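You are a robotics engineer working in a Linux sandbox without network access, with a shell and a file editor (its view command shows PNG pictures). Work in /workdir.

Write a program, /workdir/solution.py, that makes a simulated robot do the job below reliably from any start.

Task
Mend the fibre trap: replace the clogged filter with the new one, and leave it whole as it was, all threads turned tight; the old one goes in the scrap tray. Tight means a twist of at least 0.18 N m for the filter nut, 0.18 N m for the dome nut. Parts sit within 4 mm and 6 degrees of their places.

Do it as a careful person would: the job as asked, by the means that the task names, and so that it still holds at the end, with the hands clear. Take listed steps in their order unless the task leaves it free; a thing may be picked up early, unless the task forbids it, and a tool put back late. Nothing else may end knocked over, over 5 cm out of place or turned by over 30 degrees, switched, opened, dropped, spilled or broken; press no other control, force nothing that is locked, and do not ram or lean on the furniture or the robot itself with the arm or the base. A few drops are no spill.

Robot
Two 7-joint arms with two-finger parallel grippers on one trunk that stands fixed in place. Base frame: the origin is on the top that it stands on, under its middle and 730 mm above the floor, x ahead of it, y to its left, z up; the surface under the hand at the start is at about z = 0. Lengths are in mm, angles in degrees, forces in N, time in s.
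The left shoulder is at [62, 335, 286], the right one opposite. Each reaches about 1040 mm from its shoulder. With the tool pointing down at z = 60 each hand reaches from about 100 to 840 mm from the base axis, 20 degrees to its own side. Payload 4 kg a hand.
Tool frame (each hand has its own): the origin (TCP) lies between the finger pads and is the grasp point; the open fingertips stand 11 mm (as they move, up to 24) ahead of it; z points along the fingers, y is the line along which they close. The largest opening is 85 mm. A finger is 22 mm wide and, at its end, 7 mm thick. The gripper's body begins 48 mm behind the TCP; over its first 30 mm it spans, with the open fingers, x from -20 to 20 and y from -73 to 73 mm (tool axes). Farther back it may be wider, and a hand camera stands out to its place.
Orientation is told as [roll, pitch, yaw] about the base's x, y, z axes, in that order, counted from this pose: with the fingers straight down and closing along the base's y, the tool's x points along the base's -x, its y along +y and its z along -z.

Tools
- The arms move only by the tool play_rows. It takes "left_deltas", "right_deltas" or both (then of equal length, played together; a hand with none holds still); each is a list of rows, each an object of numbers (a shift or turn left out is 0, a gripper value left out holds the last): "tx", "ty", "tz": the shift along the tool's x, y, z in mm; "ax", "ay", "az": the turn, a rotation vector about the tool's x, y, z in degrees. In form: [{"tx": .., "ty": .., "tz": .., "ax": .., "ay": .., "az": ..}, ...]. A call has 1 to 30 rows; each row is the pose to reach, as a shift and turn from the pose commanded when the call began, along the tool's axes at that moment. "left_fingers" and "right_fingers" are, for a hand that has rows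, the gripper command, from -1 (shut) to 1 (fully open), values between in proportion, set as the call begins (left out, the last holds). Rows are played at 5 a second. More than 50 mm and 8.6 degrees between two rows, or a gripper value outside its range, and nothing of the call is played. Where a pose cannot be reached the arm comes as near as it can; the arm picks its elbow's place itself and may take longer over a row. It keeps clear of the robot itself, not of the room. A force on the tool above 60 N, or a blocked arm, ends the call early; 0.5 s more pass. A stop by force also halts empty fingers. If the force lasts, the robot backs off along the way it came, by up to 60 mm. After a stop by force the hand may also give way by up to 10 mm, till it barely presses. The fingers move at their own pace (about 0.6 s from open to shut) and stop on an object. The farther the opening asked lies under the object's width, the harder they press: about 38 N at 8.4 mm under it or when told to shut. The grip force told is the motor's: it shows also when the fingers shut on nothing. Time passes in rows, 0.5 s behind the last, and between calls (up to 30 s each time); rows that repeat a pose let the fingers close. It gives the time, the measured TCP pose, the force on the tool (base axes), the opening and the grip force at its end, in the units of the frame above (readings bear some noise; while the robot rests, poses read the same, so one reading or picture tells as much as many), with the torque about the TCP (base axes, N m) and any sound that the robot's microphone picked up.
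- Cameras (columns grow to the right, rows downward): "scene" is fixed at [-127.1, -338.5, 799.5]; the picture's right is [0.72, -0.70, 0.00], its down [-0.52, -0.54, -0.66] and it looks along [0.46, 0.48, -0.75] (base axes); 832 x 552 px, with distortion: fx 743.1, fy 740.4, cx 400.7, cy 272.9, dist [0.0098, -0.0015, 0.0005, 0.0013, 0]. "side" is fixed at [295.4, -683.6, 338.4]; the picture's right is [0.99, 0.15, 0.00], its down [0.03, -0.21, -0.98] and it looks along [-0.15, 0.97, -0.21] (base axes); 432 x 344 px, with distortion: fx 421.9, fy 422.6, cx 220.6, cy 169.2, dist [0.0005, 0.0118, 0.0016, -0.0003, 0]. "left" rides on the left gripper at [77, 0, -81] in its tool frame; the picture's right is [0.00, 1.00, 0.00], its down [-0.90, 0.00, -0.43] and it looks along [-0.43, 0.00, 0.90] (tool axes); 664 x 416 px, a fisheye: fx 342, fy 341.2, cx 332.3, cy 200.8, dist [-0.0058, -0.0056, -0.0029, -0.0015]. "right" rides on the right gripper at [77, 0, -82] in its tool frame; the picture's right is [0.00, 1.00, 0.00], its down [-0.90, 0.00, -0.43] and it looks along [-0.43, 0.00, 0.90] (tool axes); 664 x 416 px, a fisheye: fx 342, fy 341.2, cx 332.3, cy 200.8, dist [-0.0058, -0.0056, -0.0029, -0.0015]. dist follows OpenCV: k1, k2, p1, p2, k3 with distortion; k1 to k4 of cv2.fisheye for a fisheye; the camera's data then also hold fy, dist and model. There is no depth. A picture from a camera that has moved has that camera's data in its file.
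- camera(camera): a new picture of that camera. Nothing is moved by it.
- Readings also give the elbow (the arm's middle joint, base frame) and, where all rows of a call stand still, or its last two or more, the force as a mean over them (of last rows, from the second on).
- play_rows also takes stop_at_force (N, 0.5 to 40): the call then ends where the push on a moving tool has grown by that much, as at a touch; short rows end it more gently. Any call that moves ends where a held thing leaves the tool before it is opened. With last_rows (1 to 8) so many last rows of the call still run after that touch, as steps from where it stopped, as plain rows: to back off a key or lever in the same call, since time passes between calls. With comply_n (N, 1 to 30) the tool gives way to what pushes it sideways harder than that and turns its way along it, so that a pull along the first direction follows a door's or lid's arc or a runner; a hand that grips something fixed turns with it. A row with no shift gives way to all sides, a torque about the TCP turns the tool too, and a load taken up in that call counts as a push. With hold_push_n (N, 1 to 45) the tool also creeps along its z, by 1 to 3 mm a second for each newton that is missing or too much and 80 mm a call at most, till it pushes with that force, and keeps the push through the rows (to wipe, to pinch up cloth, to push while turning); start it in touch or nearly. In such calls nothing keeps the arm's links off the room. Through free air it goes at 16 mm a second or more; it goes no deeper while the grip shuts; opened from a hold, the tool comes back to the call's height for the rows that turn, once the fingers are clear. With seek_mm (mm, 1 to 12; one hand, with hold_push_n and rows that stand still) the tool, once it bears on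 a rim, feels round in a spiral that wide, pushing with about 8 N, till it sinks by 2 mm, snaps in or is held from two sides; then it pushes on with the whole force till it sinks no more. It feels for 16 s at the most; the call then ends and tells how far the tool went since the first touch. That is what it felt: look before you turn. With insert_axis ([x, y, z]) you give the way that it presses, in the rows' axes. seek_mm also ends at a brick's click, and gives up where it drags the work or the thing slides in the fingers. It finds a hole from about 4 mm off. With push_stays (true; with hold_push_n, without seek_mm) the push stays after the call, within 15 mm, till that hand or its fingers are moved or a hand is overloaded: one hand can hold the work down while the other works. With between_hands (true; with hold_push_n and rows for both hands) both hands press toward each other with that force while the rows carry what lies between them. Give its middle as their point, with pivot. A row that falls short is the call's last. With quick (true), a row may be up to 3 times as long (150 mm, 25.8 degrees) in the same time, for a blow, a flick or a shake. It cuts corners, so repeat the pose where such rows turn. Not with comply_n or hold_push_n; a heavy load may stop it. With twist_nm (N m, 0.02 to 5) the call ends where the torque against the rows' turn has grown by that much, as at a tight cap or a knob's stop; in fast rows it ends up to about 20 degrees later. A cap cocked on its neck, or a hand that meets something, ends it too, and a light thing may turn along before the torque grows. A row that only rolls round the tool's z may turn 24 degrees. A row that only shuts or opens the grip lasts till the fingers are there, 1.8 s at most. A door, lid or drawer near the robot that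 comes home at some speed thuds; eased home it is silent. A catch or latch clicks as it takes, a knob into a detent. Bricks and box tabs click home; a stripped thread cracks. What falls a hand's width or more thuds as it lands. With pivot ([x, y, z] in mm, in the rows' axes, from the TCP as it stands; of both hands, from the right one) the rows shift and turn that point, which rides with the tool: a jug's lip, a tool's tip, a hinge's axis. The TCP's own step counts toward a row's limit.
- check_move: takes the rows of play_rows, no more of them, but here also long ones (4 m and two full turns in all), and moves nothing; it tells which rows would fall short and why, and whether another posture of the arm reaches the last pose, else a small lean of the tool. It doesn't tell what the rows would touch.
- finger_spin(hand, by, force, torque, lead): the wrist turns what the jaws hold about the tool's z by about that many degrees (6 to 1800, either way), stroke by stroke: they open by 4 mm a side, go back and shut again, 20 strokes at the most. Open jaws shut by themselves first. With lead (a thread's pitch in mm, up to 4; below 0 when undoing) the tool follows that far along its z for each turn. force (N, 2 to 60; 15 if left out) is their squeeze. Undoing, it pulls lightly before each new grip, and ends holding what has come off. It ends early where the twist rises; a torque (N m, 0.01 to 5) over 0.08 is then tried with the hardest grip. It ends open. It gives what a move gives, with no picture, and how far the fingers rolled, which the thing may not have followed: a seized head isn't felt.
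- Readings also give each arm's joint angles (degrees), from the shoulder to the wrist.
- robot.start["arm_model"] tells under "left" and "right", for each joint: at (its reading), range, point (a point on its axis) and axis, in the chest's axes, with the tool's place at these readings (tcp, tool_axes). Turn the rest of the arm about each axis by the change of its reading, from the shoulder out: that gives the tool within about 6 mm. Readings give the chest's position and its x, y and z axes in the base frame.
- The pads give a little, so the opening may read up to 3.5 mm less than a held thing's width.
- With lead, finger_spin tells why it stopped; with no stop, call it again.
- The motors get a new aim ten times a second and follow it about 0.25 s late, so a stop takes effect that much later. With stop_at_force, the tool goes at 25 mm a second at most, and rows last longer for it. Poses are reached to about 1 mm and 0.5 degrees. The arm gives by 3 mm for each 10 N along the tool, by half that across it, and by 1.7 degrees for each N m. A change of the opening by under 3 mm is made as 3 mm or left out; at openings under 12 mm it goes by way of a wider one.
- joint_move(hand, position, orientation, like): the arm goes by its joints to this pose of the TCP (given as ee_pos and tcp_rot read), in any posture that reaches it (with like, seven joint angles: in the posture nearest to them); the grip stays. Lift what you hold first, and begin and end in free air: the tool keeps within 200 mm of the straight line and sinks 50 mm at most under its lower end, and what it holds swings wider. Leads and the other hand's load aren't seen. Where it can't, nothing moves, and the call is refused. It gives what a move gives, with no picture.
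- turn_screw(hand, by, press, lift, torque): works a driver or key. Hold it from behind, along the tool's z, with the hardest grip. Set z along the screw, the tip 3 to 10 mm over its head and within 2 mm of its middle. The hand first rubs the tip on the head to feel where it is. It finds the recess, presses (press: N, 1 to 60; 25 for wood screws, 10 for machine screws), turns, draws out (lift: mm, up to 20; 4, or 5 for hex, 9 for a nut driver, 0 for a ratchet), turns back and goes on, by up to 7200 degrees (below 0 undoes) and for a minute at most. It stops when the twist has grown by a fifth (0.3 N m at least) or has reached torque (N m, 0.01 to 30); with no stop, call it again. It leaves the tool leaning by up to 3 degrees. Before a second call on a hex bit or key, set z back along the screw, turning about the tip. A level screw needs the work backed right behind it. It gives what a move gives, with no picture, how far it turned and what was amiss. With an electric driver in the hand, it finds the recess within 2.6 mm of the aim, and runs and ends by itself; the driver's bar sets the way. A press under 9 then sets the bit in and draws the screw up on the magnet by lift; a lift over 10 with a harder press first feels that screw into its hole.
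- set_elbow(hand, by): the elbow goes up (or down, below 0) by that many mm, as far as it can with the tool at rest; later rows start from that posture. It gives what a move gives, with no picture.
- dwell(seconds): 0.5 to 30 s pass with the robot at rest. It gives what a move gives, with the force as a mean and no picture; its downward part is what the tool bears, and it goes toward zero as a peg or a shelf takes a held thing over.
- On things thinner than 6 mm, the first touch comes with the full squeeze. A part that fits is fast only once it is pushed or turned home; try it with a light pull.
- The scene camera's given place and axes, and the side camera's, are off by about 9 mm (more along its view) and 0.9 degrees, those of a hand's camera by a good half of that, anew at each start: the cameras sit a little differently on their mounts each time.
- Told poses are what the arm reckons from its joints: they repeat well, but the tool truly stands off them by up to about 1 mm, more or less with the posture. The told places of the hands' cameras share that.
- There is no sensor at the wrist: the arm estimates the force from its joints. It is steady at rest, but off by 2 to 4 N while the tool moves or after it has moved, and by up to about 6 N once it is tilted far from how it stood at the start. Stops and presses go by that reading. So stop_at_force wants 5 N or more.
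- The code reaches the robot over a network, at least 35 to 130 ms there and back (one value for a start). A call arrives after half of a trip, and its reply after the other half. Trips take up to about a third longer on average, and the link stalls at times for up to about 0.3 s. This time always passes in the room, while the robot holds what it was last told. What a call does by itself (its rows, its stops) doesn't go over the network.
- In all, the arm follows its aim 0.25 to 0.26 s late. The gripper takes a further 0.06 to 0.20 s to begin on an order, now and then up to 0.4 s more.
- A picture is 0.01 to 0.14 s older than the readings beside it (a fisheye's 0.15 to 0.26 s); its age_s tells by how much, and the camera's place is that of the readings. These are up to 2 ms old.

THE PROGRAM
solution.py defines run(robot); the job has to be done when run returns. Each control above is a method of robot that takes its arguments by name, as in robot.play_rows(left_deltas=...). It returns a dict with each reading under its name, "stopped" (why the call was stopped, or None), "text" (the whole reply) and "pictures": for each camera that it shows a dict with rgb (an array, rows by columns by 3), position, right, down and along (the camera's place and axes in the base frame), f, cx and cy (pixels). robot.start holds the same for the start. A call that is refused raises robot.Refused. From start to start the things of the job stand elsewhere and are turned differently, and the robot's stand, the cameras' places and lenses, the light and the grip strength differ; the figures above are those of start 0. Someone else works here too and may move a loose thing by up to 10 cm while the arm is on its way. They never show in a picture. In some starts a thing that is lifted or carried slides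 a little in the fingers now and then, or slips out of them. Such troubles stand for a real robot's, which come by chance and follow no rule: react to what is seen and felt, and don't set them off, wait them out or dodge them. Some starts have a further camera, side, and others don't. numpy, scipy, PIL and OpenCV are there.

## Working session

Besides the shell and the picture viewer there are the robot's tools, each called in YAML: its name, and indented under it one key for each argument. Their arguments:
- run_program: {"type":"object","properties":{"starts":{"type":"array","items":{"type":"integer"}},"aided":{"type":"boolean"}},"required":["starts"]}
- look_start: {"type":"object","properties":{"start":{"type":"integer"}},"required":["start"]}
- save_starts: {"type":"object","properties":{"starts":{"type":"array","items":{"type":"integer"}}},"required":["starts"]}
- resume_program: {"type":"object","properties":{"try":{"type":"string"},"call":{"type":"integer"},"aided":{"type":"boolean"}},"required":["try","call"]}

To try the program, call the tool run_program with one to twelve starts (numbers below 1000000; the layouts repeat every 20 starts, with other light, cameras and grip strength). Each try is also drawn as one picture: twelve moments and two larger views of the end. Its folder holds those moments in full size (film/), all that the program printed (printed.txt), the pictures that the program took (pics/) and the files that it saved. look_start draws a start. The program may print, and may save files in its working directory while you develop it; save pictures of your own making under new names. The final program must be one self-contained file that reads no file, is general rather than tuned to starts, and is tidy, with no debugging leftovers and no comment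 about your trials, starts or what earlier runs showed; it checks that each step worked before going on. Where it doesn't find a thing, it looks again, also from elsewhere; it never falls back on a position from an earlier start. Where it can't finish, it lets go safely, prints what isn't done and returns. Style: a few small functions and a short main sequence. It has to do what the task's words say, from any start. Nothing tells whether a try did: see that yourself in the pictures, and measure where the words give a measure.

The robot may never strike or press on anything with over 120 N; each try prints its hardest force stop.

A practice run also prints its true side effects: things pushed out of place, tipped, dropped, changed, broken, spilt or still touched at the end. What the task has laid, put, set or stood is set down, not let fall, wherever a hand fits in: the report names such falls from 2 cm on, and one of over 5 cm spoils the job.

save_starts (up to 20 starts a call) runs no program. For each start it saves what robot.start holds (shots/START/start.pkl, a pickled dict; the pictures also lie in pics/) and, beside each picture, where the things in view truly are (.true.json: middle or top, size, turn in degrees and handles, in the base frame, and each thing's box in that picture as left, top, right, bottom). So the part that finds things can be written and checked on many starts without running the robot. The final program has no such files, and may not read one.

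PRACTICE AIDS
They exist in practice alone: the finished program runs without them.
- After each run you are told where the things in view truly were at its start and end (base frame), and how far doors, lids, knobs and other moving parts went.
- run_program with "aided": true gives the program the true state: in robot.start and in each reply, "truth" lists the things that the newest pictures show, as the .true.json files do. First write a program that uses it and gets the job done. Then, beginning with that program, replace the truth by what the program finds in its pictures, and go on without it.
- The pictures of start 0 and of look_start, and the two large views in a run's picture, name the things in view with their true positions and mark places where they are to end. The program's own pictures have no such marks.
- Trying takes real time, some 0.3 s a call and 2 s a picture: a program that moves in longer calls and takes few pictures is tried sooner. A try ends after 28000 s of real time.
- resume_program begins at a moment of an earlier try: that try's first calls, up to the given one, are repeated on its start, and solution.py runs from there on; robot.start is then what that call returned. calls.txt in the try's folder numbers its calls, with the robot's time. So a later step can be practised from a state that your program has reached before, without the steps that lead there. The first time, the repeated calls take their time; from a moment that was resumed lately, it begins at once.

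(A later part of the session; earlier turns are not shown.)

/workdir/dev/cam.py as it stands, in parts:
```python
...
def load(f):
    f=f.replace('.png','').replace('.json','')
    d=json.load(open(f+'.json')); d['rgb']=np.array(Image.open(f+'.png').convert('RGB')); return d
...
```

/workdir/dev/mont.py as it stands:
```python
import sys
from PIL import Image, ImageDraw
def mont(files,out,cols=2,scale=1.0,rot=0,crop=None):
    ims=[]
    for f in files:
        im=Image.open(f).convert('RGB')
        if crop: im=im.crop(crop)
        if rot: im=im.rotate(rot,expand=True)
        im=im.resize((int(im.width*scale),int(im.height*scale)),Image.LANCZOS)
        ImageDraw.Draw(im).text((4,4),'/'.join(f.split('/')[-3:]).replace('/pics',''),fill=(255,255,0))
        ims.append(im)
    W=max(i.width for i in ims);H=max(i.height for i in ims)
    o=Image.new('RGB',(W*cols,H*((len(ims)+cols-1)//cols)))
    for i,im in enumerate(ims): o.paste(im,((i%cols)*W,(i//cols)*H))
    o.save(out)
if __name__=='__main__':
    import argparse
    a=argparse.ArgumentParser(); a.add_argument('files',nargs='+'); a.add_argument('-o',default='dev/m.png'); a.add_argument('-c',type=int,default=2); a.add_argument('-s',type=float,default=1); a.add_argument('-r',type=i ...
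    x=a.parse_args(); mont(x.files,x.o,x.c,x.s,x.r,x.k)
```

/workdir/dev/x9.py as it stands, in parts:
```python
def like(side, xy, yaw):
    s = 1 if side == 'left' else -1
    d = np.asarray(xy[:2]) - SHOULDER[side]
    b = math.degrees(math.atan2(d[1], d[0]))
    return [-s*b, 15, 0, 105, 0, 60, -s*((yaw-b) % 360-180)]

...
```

View /workdir/dev/m1.png

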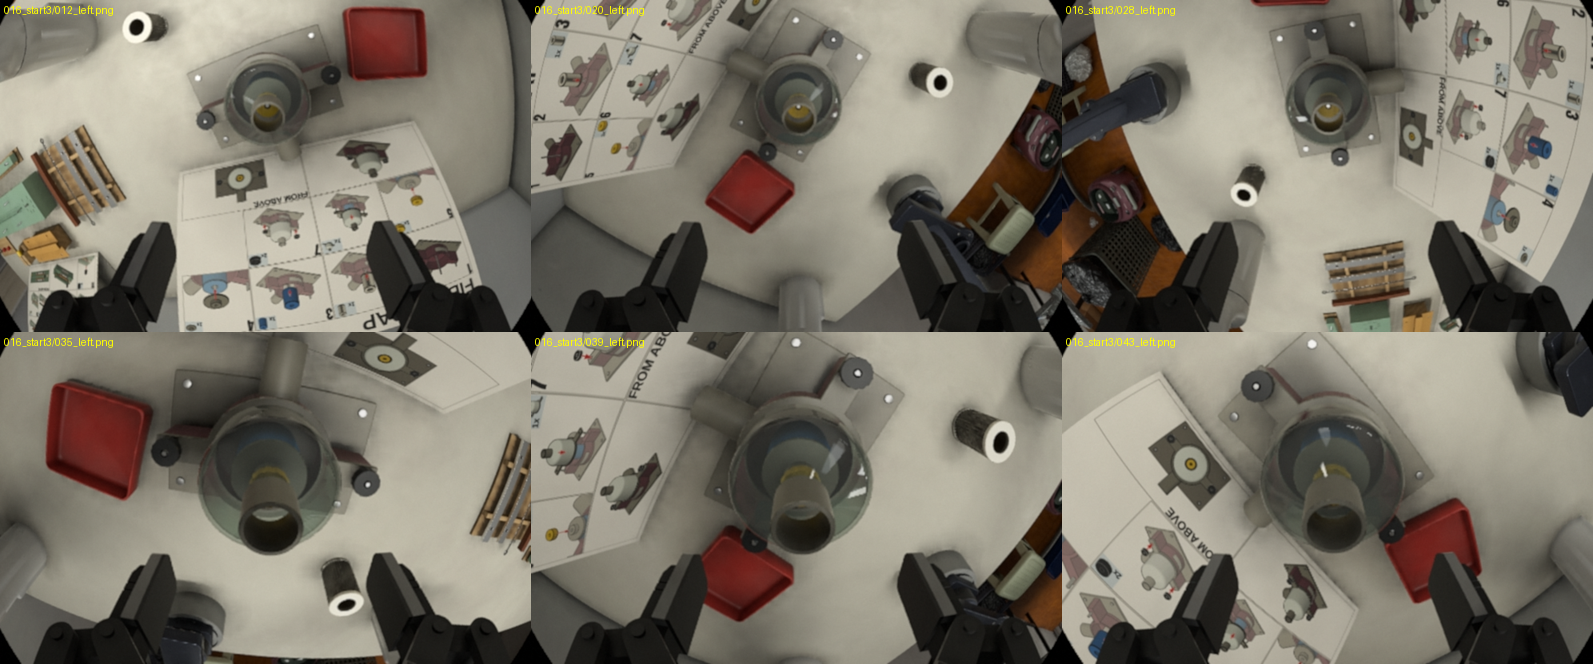

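```bash
cd /workdir; for r in 006 007 008; do echo "=== $r"; sed -n '/^def run/,$p' runs/${r}_start0/solution.py; done; grep -n "def " runs/008_start0/solution.py; python3 - <<'E'
import pickle
s=pickle.load(open('shots/0/start.pkl','rb'))
m=s['arm_model']['left']
print(m if not isinstance(m,dict) else '\n'.join(f'{k}: {v}' for k,v in m.items()))
print(list(s))
E
```

```text
=== 006
def run(robot):
    b = Bot(robot)
    h = 'right'; xy = (237.4, 117.8); yaw=-90
    b.move(h, [*xy, 100], -60, step=10)
    b.move(h, [*xy, 80], -60, step=1, stop_at_force=6)
    b.cam(h, 'dome nut')
    z = b.pose(h)[0][2]
    b.rel(h, 'still', n=2)
    for i in range(45):
        r = b.rel(h, 'turn', n=6, az=60, tz=0.17, kw=dict(twist_nm=0.3))
        if r['stopped'] or i < 3: b.cam(h, 'dome nut')
        if r['stopped']: break
        b.grip(h, 36)
        b.move(h, [*xy, z-0.167*(i+1)], yaw+30, astep=20)
        b.grip(h, 0)
    b.rel(h, 'still', n=3)
    b.rel(h, 'still', n=3)
    for k in range(6):
        b.rel(h, 'turn', az=2, hold=2)
        b.cam(h, 'dome nut')
    b.grip(h, 36, 3)
    b.rel(h, 'still', n=3)
    b.cam(h, 'dome nut')
=== 007
def run(robot):
    b = Bot(robot)
    h = 'right'; xy=(237.4,117.8); z=82; yaw=-90
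    b.move('left', [330, 330, 400], 20)
    b.move(h, [237, 118, 230], -90, gap=36)
    b.move(h, [*xy, 110], yaw, gap=36)
    b.move(h, [*xy, z], yaw+30, step=10)
    b.move(h, [*xy, z], yaw+30)
    for s in range(2):
        b.grip(h, 0, 2)
        print(nutyaw(b, h, 118))
        for k in range(20):
            b.rel(h, 'turn', az=1 if (k<6 and s==0) else 3, hold=2)
            print(nutyaw(b, h, 118))
        b.grip(h, 36, 3)
        print(nutyaw(b, h, 118))
        b.move(h, [*xy, z], yaw+30)
=== 008
def run(robot):
    robot = Spy(robot)
    L, R = Arm(robot, 'left', robot.start), Arm(robot, 'right', robot.start)
    L.move([330, 330, 400], 30)
    R.move([237, 118, 230], -90, gap=38)
    unscrew(R, (237.4, 117.8), -90, 82, 30, 34)
    put(R, (150, 170), 26, -90, 44)
    R.move([330, -200, 400], -30)
    R.move([380, -400, 400], -30)
    L.move([237, -58, 300], 90, gap=38)
    robot.camera(camera='left')
    L.move([237, -58, 120], 90)
    robot.camera(camera='left')
    unscrew(L, (237, -58), 90, 82, 30, 34)
    put(L, (140, -110), 26, 90, 44)
    robot.camera(camera='scene')
9:def tool_axes(rpy):
13:    def __init__(self, robot, side, reply):
17:    def read(self, reply):
26:    def wound(self, xy, yaw):
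31:    def yaw(self):
33:    def play(self, poses, gap=None, **options):
49:    def move(self, pos, yaw=None, step=40.0, gap=None, turn=8.0, **options):
57:    def shift(self, dz=0.0, turn=0.0, **options):
59:    def grip(self, gap, rows=1):
62:    def settle(self, pos, tol=0.25):
70:    def __init__(self, robot):
73:    def things(self, rep, show=True):
82:    def __getattr__(self, name):
84:        def call(**kw):
106:def unscrew(a, xy, yaw, z, half, first):
119:def put(a, xy, z, yaw, gap, high=230):
133:def run(robot):
at: [22.38, -1.11, -5.76, 95.72, -0.07, 85.56, 151.89]
range: [[-175.0, 175.0], [-126.0, 126.0], [-175.0, 175.0], [2.0, 145.0], [-175.0, 175.0], [-117.0, 117.0], [-175.0, 175.0]]
point: [[60.0, 330.0, -128.3], [62.0, 335.0, 0.0], [60.7, 342.4, 210.4], [53.9, 338.4, 420.7], [234.1, 234.8, 403.9], [327.2, 184.9, 395.4], [326.7, 185.0, 227.9]]
axis: [[0.0, 0.0, -1.0], [0.3807, 0.9247, 0.0], [-0.018, 0.0074, 0.9998], [0.4716, 0.8818, 0.0019], [0.879, -0.4699, -0.0805], [0.4715, 0.8819, 0.0007], [-0.0024, 0.0021, -1.0]]
slides: [False, False, False, False, False, False, False]
tcp: [326.3, 185.3, 85.9]
tool_axes: [[-1.0, 0.0004, 0.0024], [0.0004, 1.0, 0.0021], [-0.0024, 0.0021, -1.0]]
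['stopped', 'text', 't', 'left_ee_pos', 'left_tcp_rot', 'left_force', 'left_ft_torque', 'left_finger_gap', 'left_grasp_force', 'left_joint angles', 'left_elbow', 'right_ee_pos', 'right_tcp_rot', 'right_force', 'right_ft_torque', 'right_finger_gap', 'right_grasp_force', 'right_joint angles', 'right_elbow', 'chest position', 'chest axes', 'pictures', 'arm_model']
```

```bash
cd /workdir; cut -c1-210 runs/007_start0/printed.txt | tail -50; python3 dev/mont.py start0/pics/000_side.png runs/016_start3/film/$(ls runs/016_start3/film | sed -n 6p) -o dev/m1.png -c 2 -s 1.3; ls runs/016_start3/film
```

```text
turn {'az': 3} -> t 34.3 [237.3, 118.0, 80.7] [0.0, 0.6, -107.2] F [4.4, 0.6, -1.1] T [0.67, 0.41, 0.51] gap 24.3 38.0 j 
[(-126.0, 63.0)]
grip 36 -> t 36.2 [237.4, 118.0, 80.7] [0.0, 0.6, -107.1] F [1.5, -1.7, -0.8] T [0.46, 0.18, 0.08] gap 35.8 0.0 j 
[(-126.0, 63.0)]
move [237.4 117.8  82. ] -60 -> t 38.0 [237.4, 117.6, 83.7] [-0.3, -0.2, -61.0] F [1.9, -1.6, -2.8] T [0.34, 0.22, 0.14] gap 35.8 0.0 j [59, 39, -14, 96, 12, 46, 40]
grip 0 -> t 39.3 [237.8, 117.4, 83.5] [-0.2, -0.2, -60.8] F [3.5, -0.1, -2.0] T [0.29, -0.06, 0.43] gap 24.3 38.5 j 
[(-126.0, 63.0)]
turn {'az': 3} -> t 40.6 [237.6, 117.7, 83.5] [-0.1, -0.3, -63.0] F [3.8, 0.9, -3.2] T [0.2, 0.02, 0.44] gap 24.3 37.8 j 
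[(-127.0, 63.0)]
turn {'az': 3} -> t 41.8 [237.4, 118.0, 83.4] [-0.2, -0.4, -65.9] F [2.3, 1.3, -3.7] T [0.31, -0.19, 0.49] gap 25.0 37.7 j 
[(-127.0, 63.0)]
turn {'az': 3} -> t 43.2 [237.5, 118.6, 83.4] [-0.1, -0.3, -69.0] F [3.6, 1.2, -3.1] T [0.37, 0.1, 0.33] gap 25.3 38.1 j 
[(-128.0, 63.0)]
turn {'az': 3} -> t 44.4 [237.7, 118.2, 83.4] [-0.2, -0.4, -72.1] F [2.2, 1.1, -1.4] T [0.12, 0.05, 0.56] gap 25.6 37.8 j 
[(-128.0, 63.0)]
turn {'az': 3} -> t 45.6 [237.6, 118.3, 83.3] [-0.1, -0.4, -75.2] F [2.3, -0.8, -1.5] T [0.53, -0.16, 0.64] gap 25.6 37.8 j 
[(-128.0, 63.0)]
turn {'az': 3} -> t 46.8 [237.6, 118.2, 83.3] [-0.2, -0.5, -78.5] F [3.3, 0.0, -2.8] T [0.29, -0.22, 0.36] gap 25.9 37.6 j 
[(-129.0, 63.0)]
turn {'az': 3} -> t 48.1 [237.6, 117.8, 83.3] [-0.1, -0.5, -81.2] F [4.3, 0.7, -4.2] T [0.06, 0.21, 0.58] gap 25.9 37.3 j 
[(-129.0, 63.0)]
turn {'az': 3} -> t 49.3 [237.6, 117.7, 83.3] [0.0, -0.4, -84.5] F [1.4, -1.8, -3.7] T [0.34, -0.17, 0.32] gap 25.9 38.0 j 
[(-129.0, 63.0)]
turn {'az': 3} -> t 50.7 [237.6, 117.6, 83.3] [-0.1, -0.5, -87.5] F [0.5, -3.0, -4.0] T [0.43, -0.01, 0.34] gap 25.9 37.7 j 
[(-129.0, 63.0)]
turn {'az': 3} -> t 51.9 [237.5, 117.7, 83.3] [-0.1, -0.5, -90.8] F [-1.1, -1.3, -2.7] T [0.27, -0.09, 0.36] gap 25.6 37.5 j 
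[(-129.0, 63.0)]
turn {'az': 3} -> t 53.1 [237.5, 117.6, 83.2] [-0.1, -0.5, -93.7] F [0.6, -1.4, -3.3] T [0.3, -0.04, 0.14] gap 25.6 37.9 j 
[(-129.0, 63.0)]
turn {'az': 3} -> t 54.4 [237.5, 117.8, 83.2] [-0.2, -0.5, -96.8] F [0.6, -2.5, -2.0] T [0.42, 0.13, 0.19] gap 25.3 37.8 j 
[(-129.0, 63.0)]
turn {'az': 3} -> t 55.6 [237.5, 117.7, 83.2] [-0.2, -0.6, -100.1] F [1.1, -0.3, -2.6] T [-0.05, 0.11, -0.16] gap 25.0 37.9 j 
[(-129.0, 63.0)]
turn {'az': 3} -> t 56.8 [237.5, 117.7, 83.2] [-0.2, -0.6, -103.2] F [0.3, -1.3, -2.1] T [0.1, -0.07, -0.11] gap 24.3 37.7 j 
[(-129.0, 63.0)]
turn {'az': 3} -> t 58.0 [237.5, 117.9, 83.2] [-0.2, -0.6, -105.6] F [2.5, -1.1, 0.0] T [0.04, 0.35, 0.21] gap 24.0 37.5 j 
[(-129.0, 63.0)]
turn {'az': 3} -> t 59.2 [237.3, 117.5, 83.2] [-0.2, -0.5, -108.2] F [1.2, -0.9, -2.2] T [0.15, 0.01, 0.48] gap 24.3 37.9 j 
[(-129.0, 63.0)]
turn {'az': 3} -> t 60.5 [237.3, 117.5, 83.2] [-0.2, -0.4, -111.2] F [1.1, -1.6, -0.7] T [0.1, -0.03, 0.64] gap 24.3 37.5 j 
[(-130.0, 63.0)]
turn {'az': 3} -> t 61.7 [237.3, 117.5, 83.2] [-0.2, -0.4, -114.1] F [0.8, -1.4, -1.5] T [0.24, 0.06, 0.35] gap 25.0 37.6 j 
[(-130.0, 63.0)]
turn {'az': 3} -> t 62.9 [237.3, 117.6, 83.1] [-0.2, -0.3, -117.1] F [1.0, -1.7, -1.2] T [0.21, -0.05, 0.34] gap 25.3 37.9 j 
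[(-131.0, 63.0)]
turn {'az': 3} -> t 64.1 [237.3, 117.7, 83.1] [-0.1, -0.3, -120.3] F [1.7, -2.3, -3.1] T [0.5, 0.3, 0.38] gap 25.6 38.3 j 
[(-131.0, 63.0)]
grip 36 -> t 65.5 [237.3, 117.7, 83.0] [-0.1, -0.3, -120.9] F [1.4, -1.9, -3.7] T [0.32, 0.14, 0.04] gap 36.5 0.1 j 
[(-131.0, 63.0)]
move [237.4 117.8  82. ] -60 -> t 67.8 [237.0, 117.0, 81.9] [0.0, -0.1, -60.0] F [1.4, -0.8, -1.2] T [0.3, 0.1, 0.05] gap 36.5 0.0 j [59, 39, -14, 96, 13, 45, 40]
00_0s.png
01_16s.png
02_28s.png
03_39s.png
04_49s.png
05_62s.png
06_81s.png
07_96s.png
08_106s.png
09_120s.png
10_136s.png
11_153s.png
```

View /workdir/dev/m1.png

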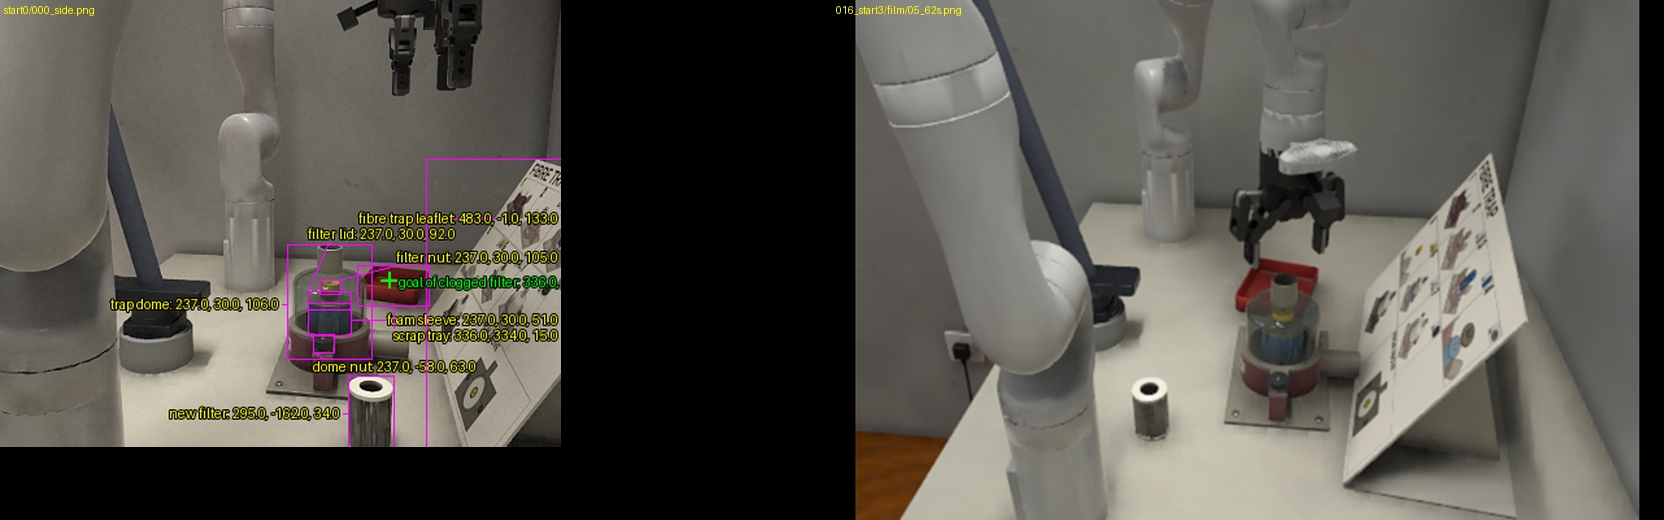

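```bash
cd /workdir; sed -n 106,132p runs/008_start0/solution.py; grep -n -i "finger_spin\|TWIST" -A2 runs/015_start0/printed.txt | cut -c1-230 | head -40;  cut -c1-200 runs/006_start0/printed.txt | grep -v "^grip\|^move" | tail -32
```

```text
def unscrew(a, xy, yaw, z, half, first):
    a.move([*xy, z+30], yaw-half, gap=38)
    a.move([*xy, z], step=10)
    for i in range(60):
        a.grip(0)
        a.shift(2*half/360, 2*half, turn_=None) if False else a.move(a.aim_pos+[0,0,2*half/360], a.yaw+2*half, turn=10)
        if i >= first:
            z0 = a.pos[2]; a.shift(4, step=2)
            if a.pos[2]-z0 > 2.0: print('FREE after', i+1); return
            a.shift(-4)
        a.grip(38)
        a.move(a.aim_pos, a.yaw-2*half, turn=10)

def put(a, xy, z, yaw, gap, high=230):
    a.move([*a.aim_pos[:2], high], step=20)
    a.move([*xy, high], yaw)
    a.robot.camera(camera=a.side)
    a.move([*xy, z+8], step=30)
    a.move([*xy, z-6], step=1, stop_at_force=6)
    a.robot.camera(camera=a.side)
    a.grip(gap)
    a.robot.camera(camera=a.side)
    a.shift(40, step=15)
    a.robot.camera(camera=a.side)
    a.move([*xy, high])
    a.robot.camera(camera=a.side)

1:#8 t1240.4 L finger_spin {'by': 1500, 'force': 15, 'torque': 0.3, 'lead': 1} -> [236.3, 29.7, 126.1] [0.2, -0.9, -110.0] F[-3.0, -0.4, -0.3] Tz -0.05 gap 41.6/0.0 j[-78, 119, 173]
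2-      | fingers rolled: 930.0
3-      | strokes: 6
--
7:#10 t1311.8 L finger_spin {'by': 1200, 'force': 15, 'torque': 0.3, 'lead': 1} -> [236.4, 30.0, 124.0] [-0.7, -0.9, -110.1] F[-0.6, -1.4, -1.6] Tz -0.25 gap 41.6/0.1 j[-80, 118, 173]
8-      | fingers rolled: 900.0
9-      | strokes: 6
--
11:TWIST 5 0.01
12:TWIST 10 0.01
13:TWIST 10 0.0
14-#43 t1345.4 L 1x[0.0, 0.0, 0.0, 0.0] {'gap': 0.0} -> [58.3, -189.1, 107.1] [-0.1, 0.0, -138.0] F[-1.6, -1.3, -0.8] Tz -0.12 gap 33.9/37.7 j[-99, 86, 175]
15-#44 camera left
turn {'az': 60, 'tz': 0.17} -> t 355.7 [237.7, 118.2, 86.4] [-0.1, -0.2, -120.3] F [1.4, -1.6, -2.6] T [0.41, 0.24, -0.09] gap 25.6 37.0 j 
turn {'az': 60, 'tz': 0.17} -> t 360.9 [237.2, 117.7, 86.1] [0.5, 0.1, -119.9] F [0.7, -1.6, -4.1] T [0.42, 0.06, 0.05] gap 25.6 37.4 j 
turn {'az': 60, 'tz': 0.17} -> t 366.6 [237.5, 118.0, 86.3] [-0.1, 0.2, -119.6] F [0.2, -0.6, -3.3] T [0.17, -0.09, 0.14] gap 24.0 37.6 j 
turn {'az': 60, 'tz': 0.17} -> t 372.3 [237.6, 118.2, 85.7] [-0.1, 0.0, -120.1] F [0.9, -1.4, -1.3] T [0.19, 0.07, 0.08] gap 25.6 37.4 j 
turn {'az': 60, 'tz': 0.17} -> t 377.8 [237.1, 117.4, 86.0] [-0.1, 0.0, -120.1] F [1.0, -2.6, -1.2] T [0.49, -0.16, 0.02] gap 25.6 38.2 j 
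turn {'az': 60, 'tz': 0.17} -> t 383.1 [237.3, 117.7, 85.4] [-0.1, -0.1, -86.9] F [0.8, -2.8, -2.7] T [0.3, 0.07, 0.23] gap 24.0 37.9 j 
     | stopped in row 4 (right hand): the torque grew by the amount asked; the commanded pose is now the measured one
     truth dome nut [237.0, 118.0, 67.0] yaw -65.0 tilt 0 [60.0, 74.0] [26.0, 26.0, 14.0]
     truth dome nut [237.0, -58.0, 63.0] yaw -90.0 tilt 0 [56.0, 70.0] [26.0, 26.0, 14.0]
still {} -> t 384.3 [237.3, 117.7, 85.4] [-0.1, 0.0, -86.9] F [0.8, -2.6, -2.9] T [0.32, 0.07, 0.24] gap 24.0 37.8 j 
still {} -> t 385.5 [237.3, 117.7, 85.4] [-0.1, 0.0, -86.9] F [0.7, -2.5, -2.9] T [0.35, 0.06, 0.26] gap 24.0 37.4 j 
turn {'az': 2} -> t 386.6 [237.3, 117.7, 85.4] [-0.1, 0.0, -88.6] F [1.9, -3.1, -1.5] T [0.38, 0.24, 0.28] gap 24.0 37.0 j 
     truth dome nut [237.0, 118.0, 67.0] yaw -67.0 tilt 0 [60.0, 74.0] [26.0, 26.0, 14.0]
     truth dome nut [237.0, -58.0, 63.0] yaw -90.0 tilt 0 [56.0, 70.0] [26.0, 26.0, 14.0]
turn {'az': 2} -> t 387.9 [237.3, 117.7, 85.4] [0.0, 0.0, -90.8] F [2.3, -3.2, -1.3] T [0.48, 0.26, 0.17] gap 24.0 37.6 j 
     truth dome nut [237.0, 118.0, 67.0] yaw -69.0 tilt 0 [60.0, 74.0] [26.0, 26.0, 14.0]
     truth dome nut [237.0, -58.0, 63.0] yaw -90.0 tilt 0 [56.0, 70.0] [26.0, 26.0, 14.0]
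turn {'az': 2} -> t 389.1 [237.2, 117.7, 85.4] [0.0, 0.1, -92.5] F [1.5, -1.8, -2.0] T [0.3, 0.26, 0.19] gap 24.0 37.7 j 
     truth dome nut [237.0, 118.0, 67.0] yaw -71.0 tilt 0 [60.0, 74.0] [26.0, 26.0, 14.0]
     truth dome nut [237.0, -58.0, 63.0] yaw -90.0 tilt 0 [56.0, 70.0] [26.0, 26.0, 14.0]
turn {'az': 2} -> t 390.3 [237.2, 117.7, 85.4] [0.0, 0.1, -94.5] F [-0.1, -1.1, -3.3] T [0.22, 0.02, 0.17] gap 24.0 37.4 j 
     truth dome nut [237.0, 118.0, 67.0] yaw -73.0 tilt 0 [60.0, 74.0] [26.0, 26.0, 14.0]
     truth dome nut [237.0, -58.0, 63.0] yaw -90.0 tilt 0 [56.0, 70.0] [26.0, 26.0, 14.0]
turn {'az': 2} -> t 391.6 [237.3, 117.7, 85.4] [0.0, 0.0, -96.8] F [1.3, -1.9, -3.3] T [0.26, 0.25, 0.08] gap 24.0 37.7 j 
     truth dome nut [237.0, 118.0, 67.0] yaw -75.0 tilt 0 [60.0, 74.0] [26.0, 26.0, 14.0]
     truth dome nut [237.0, -58.0, 63.0] yaw -90.0 tilt 0 [56.0, 70.0] [26.0, 26.0, 14.0]
turn {'az': 2} -> t 392.8 [237.2, 117.7, 85.4] [0.0, 0.1, -98.5] F [1.9, -2.5, -3.1] T [0.41, 0.34, 0.09] gap 24.0 38.1 j 
     truth dome nut [237.0, 118.0, 67.0] yaw -76.0 tilt 0 [60.0, 74.0] [26.0, 26.0, 14.0]
     truth dome nut [237.0, -58.0, 63.0] yaw -90.0 tilt 0 [56.0, 70.0] [26.0, 26.0, 14.0]
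still {} -> t 395.4 [237.2, 117.7, 85.4] [0.0, 0.1, -98.5] F [1.2, -2.3, -2.9] T [0.32, 0.21, 0.05] gap 35.8 0.0 j 
     truth dome nut [237.0, 118.0, 67.0] yaw -76.0 tilt 0 [60.0, 74.0] [26.0, 26.0, 14.0]
     truth dome nut [237.0, -58.0, 63.0] yaw -90.0 tilt 0 [56.0, 70.0] [26.0, 26.0, 14.0]
```

```bash
cd /workdir; cat > src/a_see.py <<'E'
"""Replace the filter of the fibre trap. Lengths are in mm, angles in degrees, in the base frame."""
import math
from dataclasses import dataclass
from itertools import combinations, product

import cv2
import numpy as np
from numpy.linalg import norm
from scipy.optimize import least_squares
from scipy.spatial.transform import Rotation

UP = np.array([0.0, 0.0, 1.0])


class Trouble(Exception):
    """A step has not worked."""


def require(condition, complaint):
    if not condition:
        raise Trouble(complaint)


def along(angle):
    return np.array([math.cos(math.radians(angle)), math.sin(math.radians(angle)), 0.0])


def bearing(vector):
    return np.degrees(np.arctan2(vector[..., 1], vector[..., 0]))


def apart(a, b):
    return norm((a - b)[..., :2], axis=-1)


def wrap(angle, period=360):
    return (angle + period / 2) % period - period / 2


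def spin(angle):
    return Rotation.from_euler("z", angle, degrees=True).as_matrix()


def at_height(point, z):
    return np.array([point[0], point[1], z], float)


# ------------------------------------------------------------------ the parts

def circle(radius, z, x=0.0, foot=False):
    """Edge points as rows of x, y, z, normal and a flag for edges seen only from their own side."""
    normals = [along(a) for a in np.linspace(0, 360, int(24 + 3 * radius), endpoint=False)]
    return np.array([[*(radius * n + [x, 0, z]), *n, foot] for n in normals])


def both_ends(edges):
    return np.vstack([edges, np.multiply(edges, [-1, -1, 1, -1, -1, 1, 1])])


def dome_outline():
    ear = [[x, 12 * s, z, 0, s, 0, z == 0] for x in range(60, 100, 2) for s in (-1, 1) for z in (0, 6)]
    ear += [[101, y, 6, 1, 0, 0, False] for y in range(-10, 11, 2)]
    return np.vstack([both_ends([*ear, *circle(3.9, 6, STUD)]), circle(17, 111), circle(56, 0, foot=True)])


def tray_outline():
    return both_ends([[x, 55, 30, 0, 1, 0, False] for x in range(-50, 51, 2)]
                     + [[65, y, 30, 1, 0, 0, False] for y in range(-40, 41, 2)])


PAINTS = {
    "black": lambda r, g, b: (g < 0.55) & (r < 1.3 * g + 0.03) & (b < 1.5 * g + 0.03),
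    "yellow": lambda r, g, b: (b < 0.55 * g) & (r < 1.6 * g),
    "blue": lambda r, g, b: b > 1.7 * r,
    "red": lambda r, g, b: (r > 2 * g) & (r > 2 * b) & (r > 0.2),
    "pale": lambda r, g, b: (g > 0.3) & (abs(r - g) < 0.15 * g) & (abs(b - g) < 0.2 * g),
    "dull": lambda r, g, b: (g < 0.8) & (r < 1.5 * g) & (b < 1.3 * g),
}


@dataclass(frozen=True, eq=False)
class Kind:
    """What a part is like. A part's place is the middle of its underside."""
    outline: np.ndarray     # its edges
    paint: tuple            # colour of the top face, and the two radii between which it shows
    radius: float
    height: float
    seat: float = 0.0       # height of its place in the whole trap
    entry: float = 0.0      # height of its place where it meets what guides it there
    hold: float = 0.0       # height of the grasp point over its place
    width: float = 0.0      # between the pads
    squeeze: float = 0.0    # opening asked to hold it
    thread: float = 0.0     # length of thread that a nut runs down


STUD = 88.0                 # from the rod to each stud
PITCH = 1.0
FILTER_OUTLINE = np.vstack([circle(22, 68), circle(12, 68)])
DOME_NUT = Kind(np.vstack([circle(12.1, 14), circle(3.35, 14), circle(12.6, 0, foot=True)]), ("black", 5, 10),
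                radius=13, height=14, seat=56, entry=70, hold=28, width=25, thread=6)
FILTER_NUT = Kind(np.vstack([circle(13.1, 14), circle(3.35, 14), circle(13.6, 0, foot=True)]), ("yellow", 5, 11),
                  radius=14, height=14, seat=98, entry=112, hold=28, width=27, thread=6)
LID = Kind(np.vstack([circle(29, 3), circle(12, 13), circle(3.5, 13)]), ("dull", 5, 10),
           radius=29, height=13, seat=85, entry=112, hold=29.5, width=24)
SLEEVE = Kind(np.vstack([circle(28.5, 69), circle(7.5, 69)]), ("blue", 10, 25),
              radius=28.5, height=69, seat=16, entry=82, hold=68, width=57, squeeze=54)
OLD_FILTER = Kind(FILTER_OUTLINE, ("dull", 14, 20), radius=22, height=68, seat=14, entry=30, hold=66, width=44)
NEW_FILTER = Kind(FILTER_OUTLINE, ("pale", 14, 20), radius=22, height=68, seat=14, entry=30, hold=66, width=44)
DOME = Kind(dome_outline(), (), radius=56, height=111, seat=50, entry=70, hold=108, width=34)
NECK = Kind(circle(17, 111), (), radius=17, height=111, seat=50)
TRAY = Kind(tray_outline(), ("red", 25, 45), radius=80, height=30)
MARKS = (DOME_NUT, DOME_NUT, NECK)      # what shows where the trap's two studs and its rod stand


# ------------------------------------------------------------------ seeing

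class View:
    """A hand camera's picture, in colours relative to the table's, and where it was taken."""

    def __init__(self, picture, mount):
        self.lens = picture
        u, _, vt = np.linalg.svd(np.array([picture[k] for k in ("right", "down", "along")], float))
        self.told_eye, self.told_axes = np.array(picture["position"], float), u @ vt
        self.correct(mount)
        rgb = cv2.GaussianBlur(picture["rgb"].astype(np.float32), (0, 0), 0.7)
        colours = rgb[::4, ::4].reshape(-1, 3)
        light = colours.sum(1)
        self.image = rgb / np.median(colours[light >= np.percentile(light, 60)], axis=0)

    def correct(self, mount):
        """Allow for the camera's shift and turn on its mount."""
        self.eye = self.told_eye + mount[:3] @ self.told_axes
        self.axes = Rotation.from_rotvec(mount[3:], degrees=True).as_matrix() @ self.told_axes

    def ray(self, point):
        return self.axes @ (point - self.eye)

    def sample(self, points):
        """The colours seen at a grid of points; black outside the picture."""
        x, y, z = np.moveaxis((points - self.eye) @ self.axes.T, -1, 0)
        off = np.hypot(x, y) + 1e-9
        angle = np.arctan2(off, z)
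        scale = angle * np.polyval([*self.lens["dist"][3::-1], 1], np.minimum(angle, 1.3) ** 2) / off
        u = self.lens["f"] * x * scale + self.lens["cx"]
        v = self.lens["fy"] * y * scale + self.lens["cy"]
        return cv2.remap(self.image, u.astype(np.float32), v.astype(np.float32), cv2.INTER_CUBIC).clip(0)

    def plan(self, centre, half):
        """The level plane round a point as seen from straight above, at a pixel to the mm."""
        return self.sample(centre + grid(half))


@dataclass
class Sighting:
    place: np.ndarray
    yaw: float
    quality: float          # share of the outline that lies on edges, times the share of right colour


def grid(half):
    x, y = np.meshgrid(*2 * [np.arange(-half, half + 1.0)])
    return np.dstack([x, y, 0 * x])


def slopes(plan):
    light = np.log(plan + 0.15)
    return [cv2.Sobel(light, cv2.CV_32F, *order, scale=1 / 8) for order in ((1, 0), (0, 1))]


def painted(plan, paint):
    return PAINTS[paint](*np.moveaxis(plan, -1, 0))


def turned(outline, yaw):
    return outline[:, :3] @ spin(yaw).T, outline[:, 3:6] @ spin(yaw).T


def match(view, kind, place, reach, yaws=(0.0,)):
    """For each yaw, a map round a place of how well the edges and the colour there agree with such a part."""
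    size = int(apart(kind.outline[:, :3], UP).max() + 2)
    half = reach + size
    score = np.zeros((len(yaws), 2 * half + 1, 2 * half + 1), np.float32)
    for z in np.unique(kind.outline[:, 2]):
        gx, gy = slopes(view.plan(place + z * UP, half))
        energy = (gx * gx + gy * gy).sum(2) + 0.03 ** 2
        edges = (gx * gx - gy * gy).sum(2) / energy, (2 * gx * gy).sum(2) / energy
        for layer, yaw in zip(score, yaws):
            points, normals = turned(kind.outline[kind.outline[:, 2] == z], yaw)
            (x, y, _), (nx, ny, _) = (points + size).round().astype(int).T, normals.T
            for seen, wanted in zip(edges, (nx * nx - ny * ny, 2 * nx * ny)):
                kernel = np.zeros((2 * size + 1, 2 * size + 1))
                np.add.at(kernel, (y, x), wanted / len(kind.outline))
                layer += cv2.filter2D(seen, -1, kernel)
    if kind.paint:
        paint, inner, outer = kind.paint
        ring = abs(norm(grid(outer), axis=2) - (inner + outer) / 2) <= (outer - inner) / 2
        face = painted(view.plan(place + kind.height * UP, half), paint)
        score *= cv2.filter2D(face.astype(np.float32), -1, ring / ring.sum())
    return score[:, size:-size, size:-size]


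def fit(view, kind, place, yaw=0.0, z_slack=0.01):
    """Lay the part's outline on the edges near it: its place, its yaw and the share of edges met."""
    place, z = np.array(place, float), place[2]
    steps = np.arange(-16, 17) / 4
    for span in (2.5, 2.0, 1.5, 1.2, 1.2):
        points, normals = turned(kind.outline, yaw)
        sight = place + points - view.eye
        outward = (normals * sight).sum(1)
        seen = (kind.outline[:, 6] == 0) | (outward < 0)
        pixel = norm(sight, axis=1, keepdims=True) / view.lens["f"]
        profile = view.sample((place + points)[:, None] + (pixel * steps)[..., None] * normals[:, None])
        edge = 4 * norm(np.gradient(profile, axis=1), axis=2)
        crest = (edge[:, 1:-1] >= edge[:, :-2]) & (edge[:, 1:-1] > edge[:, 2:])
        k = 1 + (crest * edge[:, 1:-1] * np.exp(-0.5 * (steps[1:-1] / span) ** 2)).argmax(1)
        a, b, c = (edge[np.arange(len(k)), k + d] for d in (-1, 0, 1))
        found = steps[k] + np.clip((a - c) / np.minimum(a - 2 * b + c, -1e-9), -1, 1) / 8
        trust = seen * b ** 2 / (b ** 2 + (0.08 * (profile.mean((1, 2)) + 0.15)) ** 2)
        effect = np.c_[normals[:, :2], -outward / sight[:, 2],
                       np.radians(np.cross(points, normals)[:, 2])] / pixel
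        prior, shift = np.array([1e-3, 1e-3, z_slack ** -2, 1e-3]), np.zeros(4)
        for _ in range(6):
            miss = found - effect @ shift
            weighted = effect.T * trust / (1 + (miss / (0.4 * span)) ** 2) ** 2
            shift = np.linalg.solve(weighted @ effect + np.diag(prior),
                                    weighted @ found + prior * [0, 0, z - place[2], 0])
        place, yaw = place + shift[:3], yaw + shift[3]
    return place, yaw, float((trust * (abs(miss) < 1)).sum() / seen.sum())


def sightings(view, kind, place, reach, yaws=(0.0,), count=1):
    """The likeliest such parts within reach of a place and at its height."""
    maps, places = match(view, kind, place, reach, yaws), place + grid(reach)
    score = np.where(apart(places, place) <= reach, maps.max(0), -1)
    for _ in range(count):
        k = np.unravel_index(score.argmax(), score.shape)
        spot, yaw, share = fit(view, kind, places[k], yaws[maps[:, k[0], k[1]].argmax()])
        yield Sighting(spot, yaw, math.sqrt(share * max(score[k], 0)))
        score[apart(places, places[k]) < 20] = -1


def sight(view, kind, place, reach, yaws=(0.0,)):
    return next(sightings(view, kind, place, reach, yaws))


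def find_marks(view, near):
    """Two black nuts at the studs' distance with the dome's neck between them, the left one first."""
    best, marks = 0.3, None
    for a, b in combinations(sightings(view, DOME_NUT, at_height(near, DOME_NUT.seat), 300, count=8), 2):
        if abs(apart(a.place, b.place) - 2 * STUD) < 10:
            neck = sight(view, NECK, at_height((a.place + b.place) / 2, NECK.seat), 10)
            quality = min(a.quality, b.quality, neck.quality)
            if quality > best:
                best, marks = quality, np.array([*sorted((a.place, b.place), key=lambda p: -p[1]), neck.place])
    return marks


def calibrate(views, marks):
    """The camera's error on its mount and the marks' places, from pictures of them taken all round."""
    tops = np.outer([kind.height for kind in MARKS], UP)

    def misfit(guess):
        spots = np.c_[guess[6:].reshape(-1, 2), marks[:, 2]] + tops
        for view in views:
            view.correct(guess[:6])
        return np.concatenate([guess[:3] * 0.06, guess[3:6] * 0.5, [apart(*spots[:2]) - 2 * STUD]]
                              + [view.ray(spots[k]) - ray * norm(spots[k] - view.eye) for view, k, ray in rays])

    guess = np.r_[np.zeros(6), marks[:, :2].ravel()]
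    for reach in (18, 6, 3):
        rays = []
        for view, k in product(views, range(3)):
            seen = sight(view, MARKS[k], marks[k], reach)
            if seen.quality > 0.4:
                ray = view.ray(seen.place + tops[k])
                rays.append((view, k, ray / norm(ray)))
        guess = least_squares(misfit, guess, loss="cauchy", f_scale=0.5).x
        misses = norm(misfit(guess)[7:].reshape(-1, 3), axis=1)
        marks = np.c_[guess[6:].reshape(-1, 2), marks[:, 2]]
    require((misses < 1).sum() >= 1.5 * len(views), "the pictures of the trap do not agree")
    return guess[:6], marks


def bare_table(view, centre, half):
    """A mask round a point on the table of the wide areas that are seen to be bare."""
    plan = view.plan(centre, half)
    gx, gy = slopes(cv2.GaussianBlur(plan, (0, 0), 1.0))
    room = distances((np.hypot(gx, gy).mean(2) < 0.025) & painted(plan, "pale"))
    areas = cv2.connectedComponents((room > 12).astype(np.uint8))[1]
    return distances(~np.isin(areas, areas[room > 55]), edge=True) <= 12


def distances(mask, edge=False):
    """How far each point of a mask lies inside it."""
    padded = np.pad(mask, 1, constant_values=edge).astype(np.uint8)
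    return cv2.distanceTransform(padded, cv2.DIST_L2, 5)[1:-1, 1:-1]
E
cat > src/b_hand.py <<'E'


# ------------------------------------------------------------------ one arm

FINGERS = 24.0              # from the TCP to the fingertips
NEAREST, STRETCH = 266.0, 715.0     # from the shoulder: to the TCP in plan, and to the wrist
WRIST = 310.0               # from the wrist to the TCP


def tool_axes(roll, pitch, yaw):
    return Rotation.from_euler("xyz", [roll, pitch, yaw], degrees=True).as_matrix() @ np.diag([-1.0, 1.0, -1.0])


class Hand:
    """An arm that works with its fingers pointing down."""

    def __init__(self, robot, side):
        self.robot, self.side = robot, side
        self.shoulder = np.add(robot.start["chest position"], robot.start["arm_model"][side]["point"][1])
        self.mount = np.zeros(6)    # its camera's error
        self.marks = None           # where it sees the studs and the rod
        self.load = None            # the part in its fingers
        self.hang, self.skew = np.zeros(3), 0.0     # that part's place and yaw, from the tool's
        self.read(robot.start)
        self.aim, self.aim_axes = self.pos, self.axes

    def read(self, reply):
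        self.pos = np.array(reply[self.side + "_ee_pos"], float)
        self.axes = tool_axes(*reply[self.side + "_tcp_rot"])
        self.yaw = reply[self.side + "_tcp_rot"][2]
        self.gap = reply[self.side + "_finger_gap"]
        self.twist = reply[self.side + "_ft_torque"][2]
        self.swivel = reply[self.side + "_joint angles"][2]

    @property
    def aim_yaw(self):
        return float(bearing(-self.aim_axes[:, 0]))

    @property
    def held(self):
        """The place of the part in its fingers."""
        return self.pos + self.axes @ self.hang

    def middle(self, point):
        """The yaw at which the wrist is in the middle of its range."""
        return bearing(point - self.shoulder) + 180

    def wound(self, point, yaw):
        return self.middle(point) + wrap(yaw - self.middle(point))

    def farthest(self, z):
        return math.sqrt(STRETCH ** 2 - (z + WRIST - self.shoulder[2]) ** 2)

    def within_reach(self, point):
        out = apart(point, self.shoulder)
        return point + (np.clip(out, NEAREST, self.farthest(point[2])) - out) * along(bearing(point - self.shoulder))

    def play(self, poses, gap, **options):
        """Pass through poses; False if a touch ended that."""
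        rows = []
        for point, axes in poses:
            turn = Rotation.from_matrix(self.aim_axes.T @ axes).as_rotvec(degrees=True)
            rows.append(dict(zip(("tx", "ty", "tz", "ax", "ay", "az"),
                                 map(float, [*(point - self.aim) @ self.aim_axes, *turn]))))
        if gap is not None:
            options[self.side + "_fingers"] = gap / 42.5 - 1
        reply = self.robot.play_rows(**{self.side + "_deltas": rows}, **options)
        self.read(reply)
        stopped, short = reply["stopped"] or "", "out of reach" in reply["text"]
        far = norm(poses[-1][0] - self.aim) > 25
        self.aim, self.aim_axes = (self.pos, self.axes) if stopped or short else poses[-1]
        if far or "hold_push_n" in options:
            self.aim = self.pos
        require("left the tool" not in stopped, "it slipped out of the fingers")
        require(not short, "the arm does not reach")
        require(not stopped or "stop_at_force" in options or "hold_push_n" in options, stopped)
        return not stopped

    def move(self, point, yaw=None, gap=None, step=35.0, **options):
        """Set the fingers, then go straight to a point; False if a touch ended that."""
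        start = self.wound(self.aim, self.aim_yaw)
        turn = 0.0 if yaw is None else self.wound(point, yaw) - start
        count = math.ceil(max(norm(point - self.aim) / step, abs(turn) / 8, 1))
        shares = [0] * (0 if gap is None else 3) + [(k + 1) / count for k in range(count)]
        poses = [(self.within_reach(self.aim + s * (point - self.aim)), tool_axes(0, 0, start + s * turn))
                 for s in shares]
        return all(self.play(poses[k:k + 20], gap, **options) for k in range(0, len(poses), 20))

    def feel(self, point, step=5.0, force=10.0):
        """Go slowly toward a point; False if a touch ended that."""
        return self.move(point, step=step, stop_at_force=force)

    def grip(self, gap):
        self.play([(self.aim, self.aim_axes)] * 2, gap)

    def seek(self):
        """Feel round for the hole under the held part, and push it in."""
        self.play([(self.aim, self.aim_axes)] * 2, None, hold_push_n=8, seek_mm=5)

    def settle(self, place, yaw):
        """Bring the held part, or else the TCP, exactly over a place."""
        for _ in range(5):
            miss = at_height(place - (self.held if self.load else self.pos), 0)
            if norm(miss) < 0.25 and abs(wrap(yaw - self.yaw)) < 0.25:
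                break
            self.move(self.aim + 0.7 * miss, self.aim_yaw + 0.7 * wrap(yaw - self.yaw))

    def jump(self, point, orientation, like):
        reply = self.robot.joint_move(hand=self.side, position=[float(v) for v in point],
                                      orientation=[float(v) for v in orientation], like=[float(v) for v in like])
        self.read(reply)
        self.aim, self.aim_axes = (self.pos, self.axes) if reply["stopped"] else (point, tool_axes(*orientation))
        require(not reply["stopped"], reply["stopped"])

    def swing(self, point, yaw):
        """Go by the joints to a point in free air, with the elbow up."""
        sign, middle = np.sign(self.shoulder[1]), self.middle(point)
        self.jump(point, [0, 0, wrap(yaw)], [sign * (180 - middle), 15, 0, 105, 0, 60, sign * wrap(middle - yaw)])

    def rest(self):
        """Raise the arm out of the other one's way."""
        self.jump(self.shoulder + [420, 0, 514], [0, 65, 180], [0, -5, 0, 50, 0, 70, 0])

    def look(self):
        self.read(self.robot.dwell(seconds=0.5))
        return View(self.robot.camera(camera=self.side)["pictures"][self.side], self.mount)
E
```

```text
(no output)
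```

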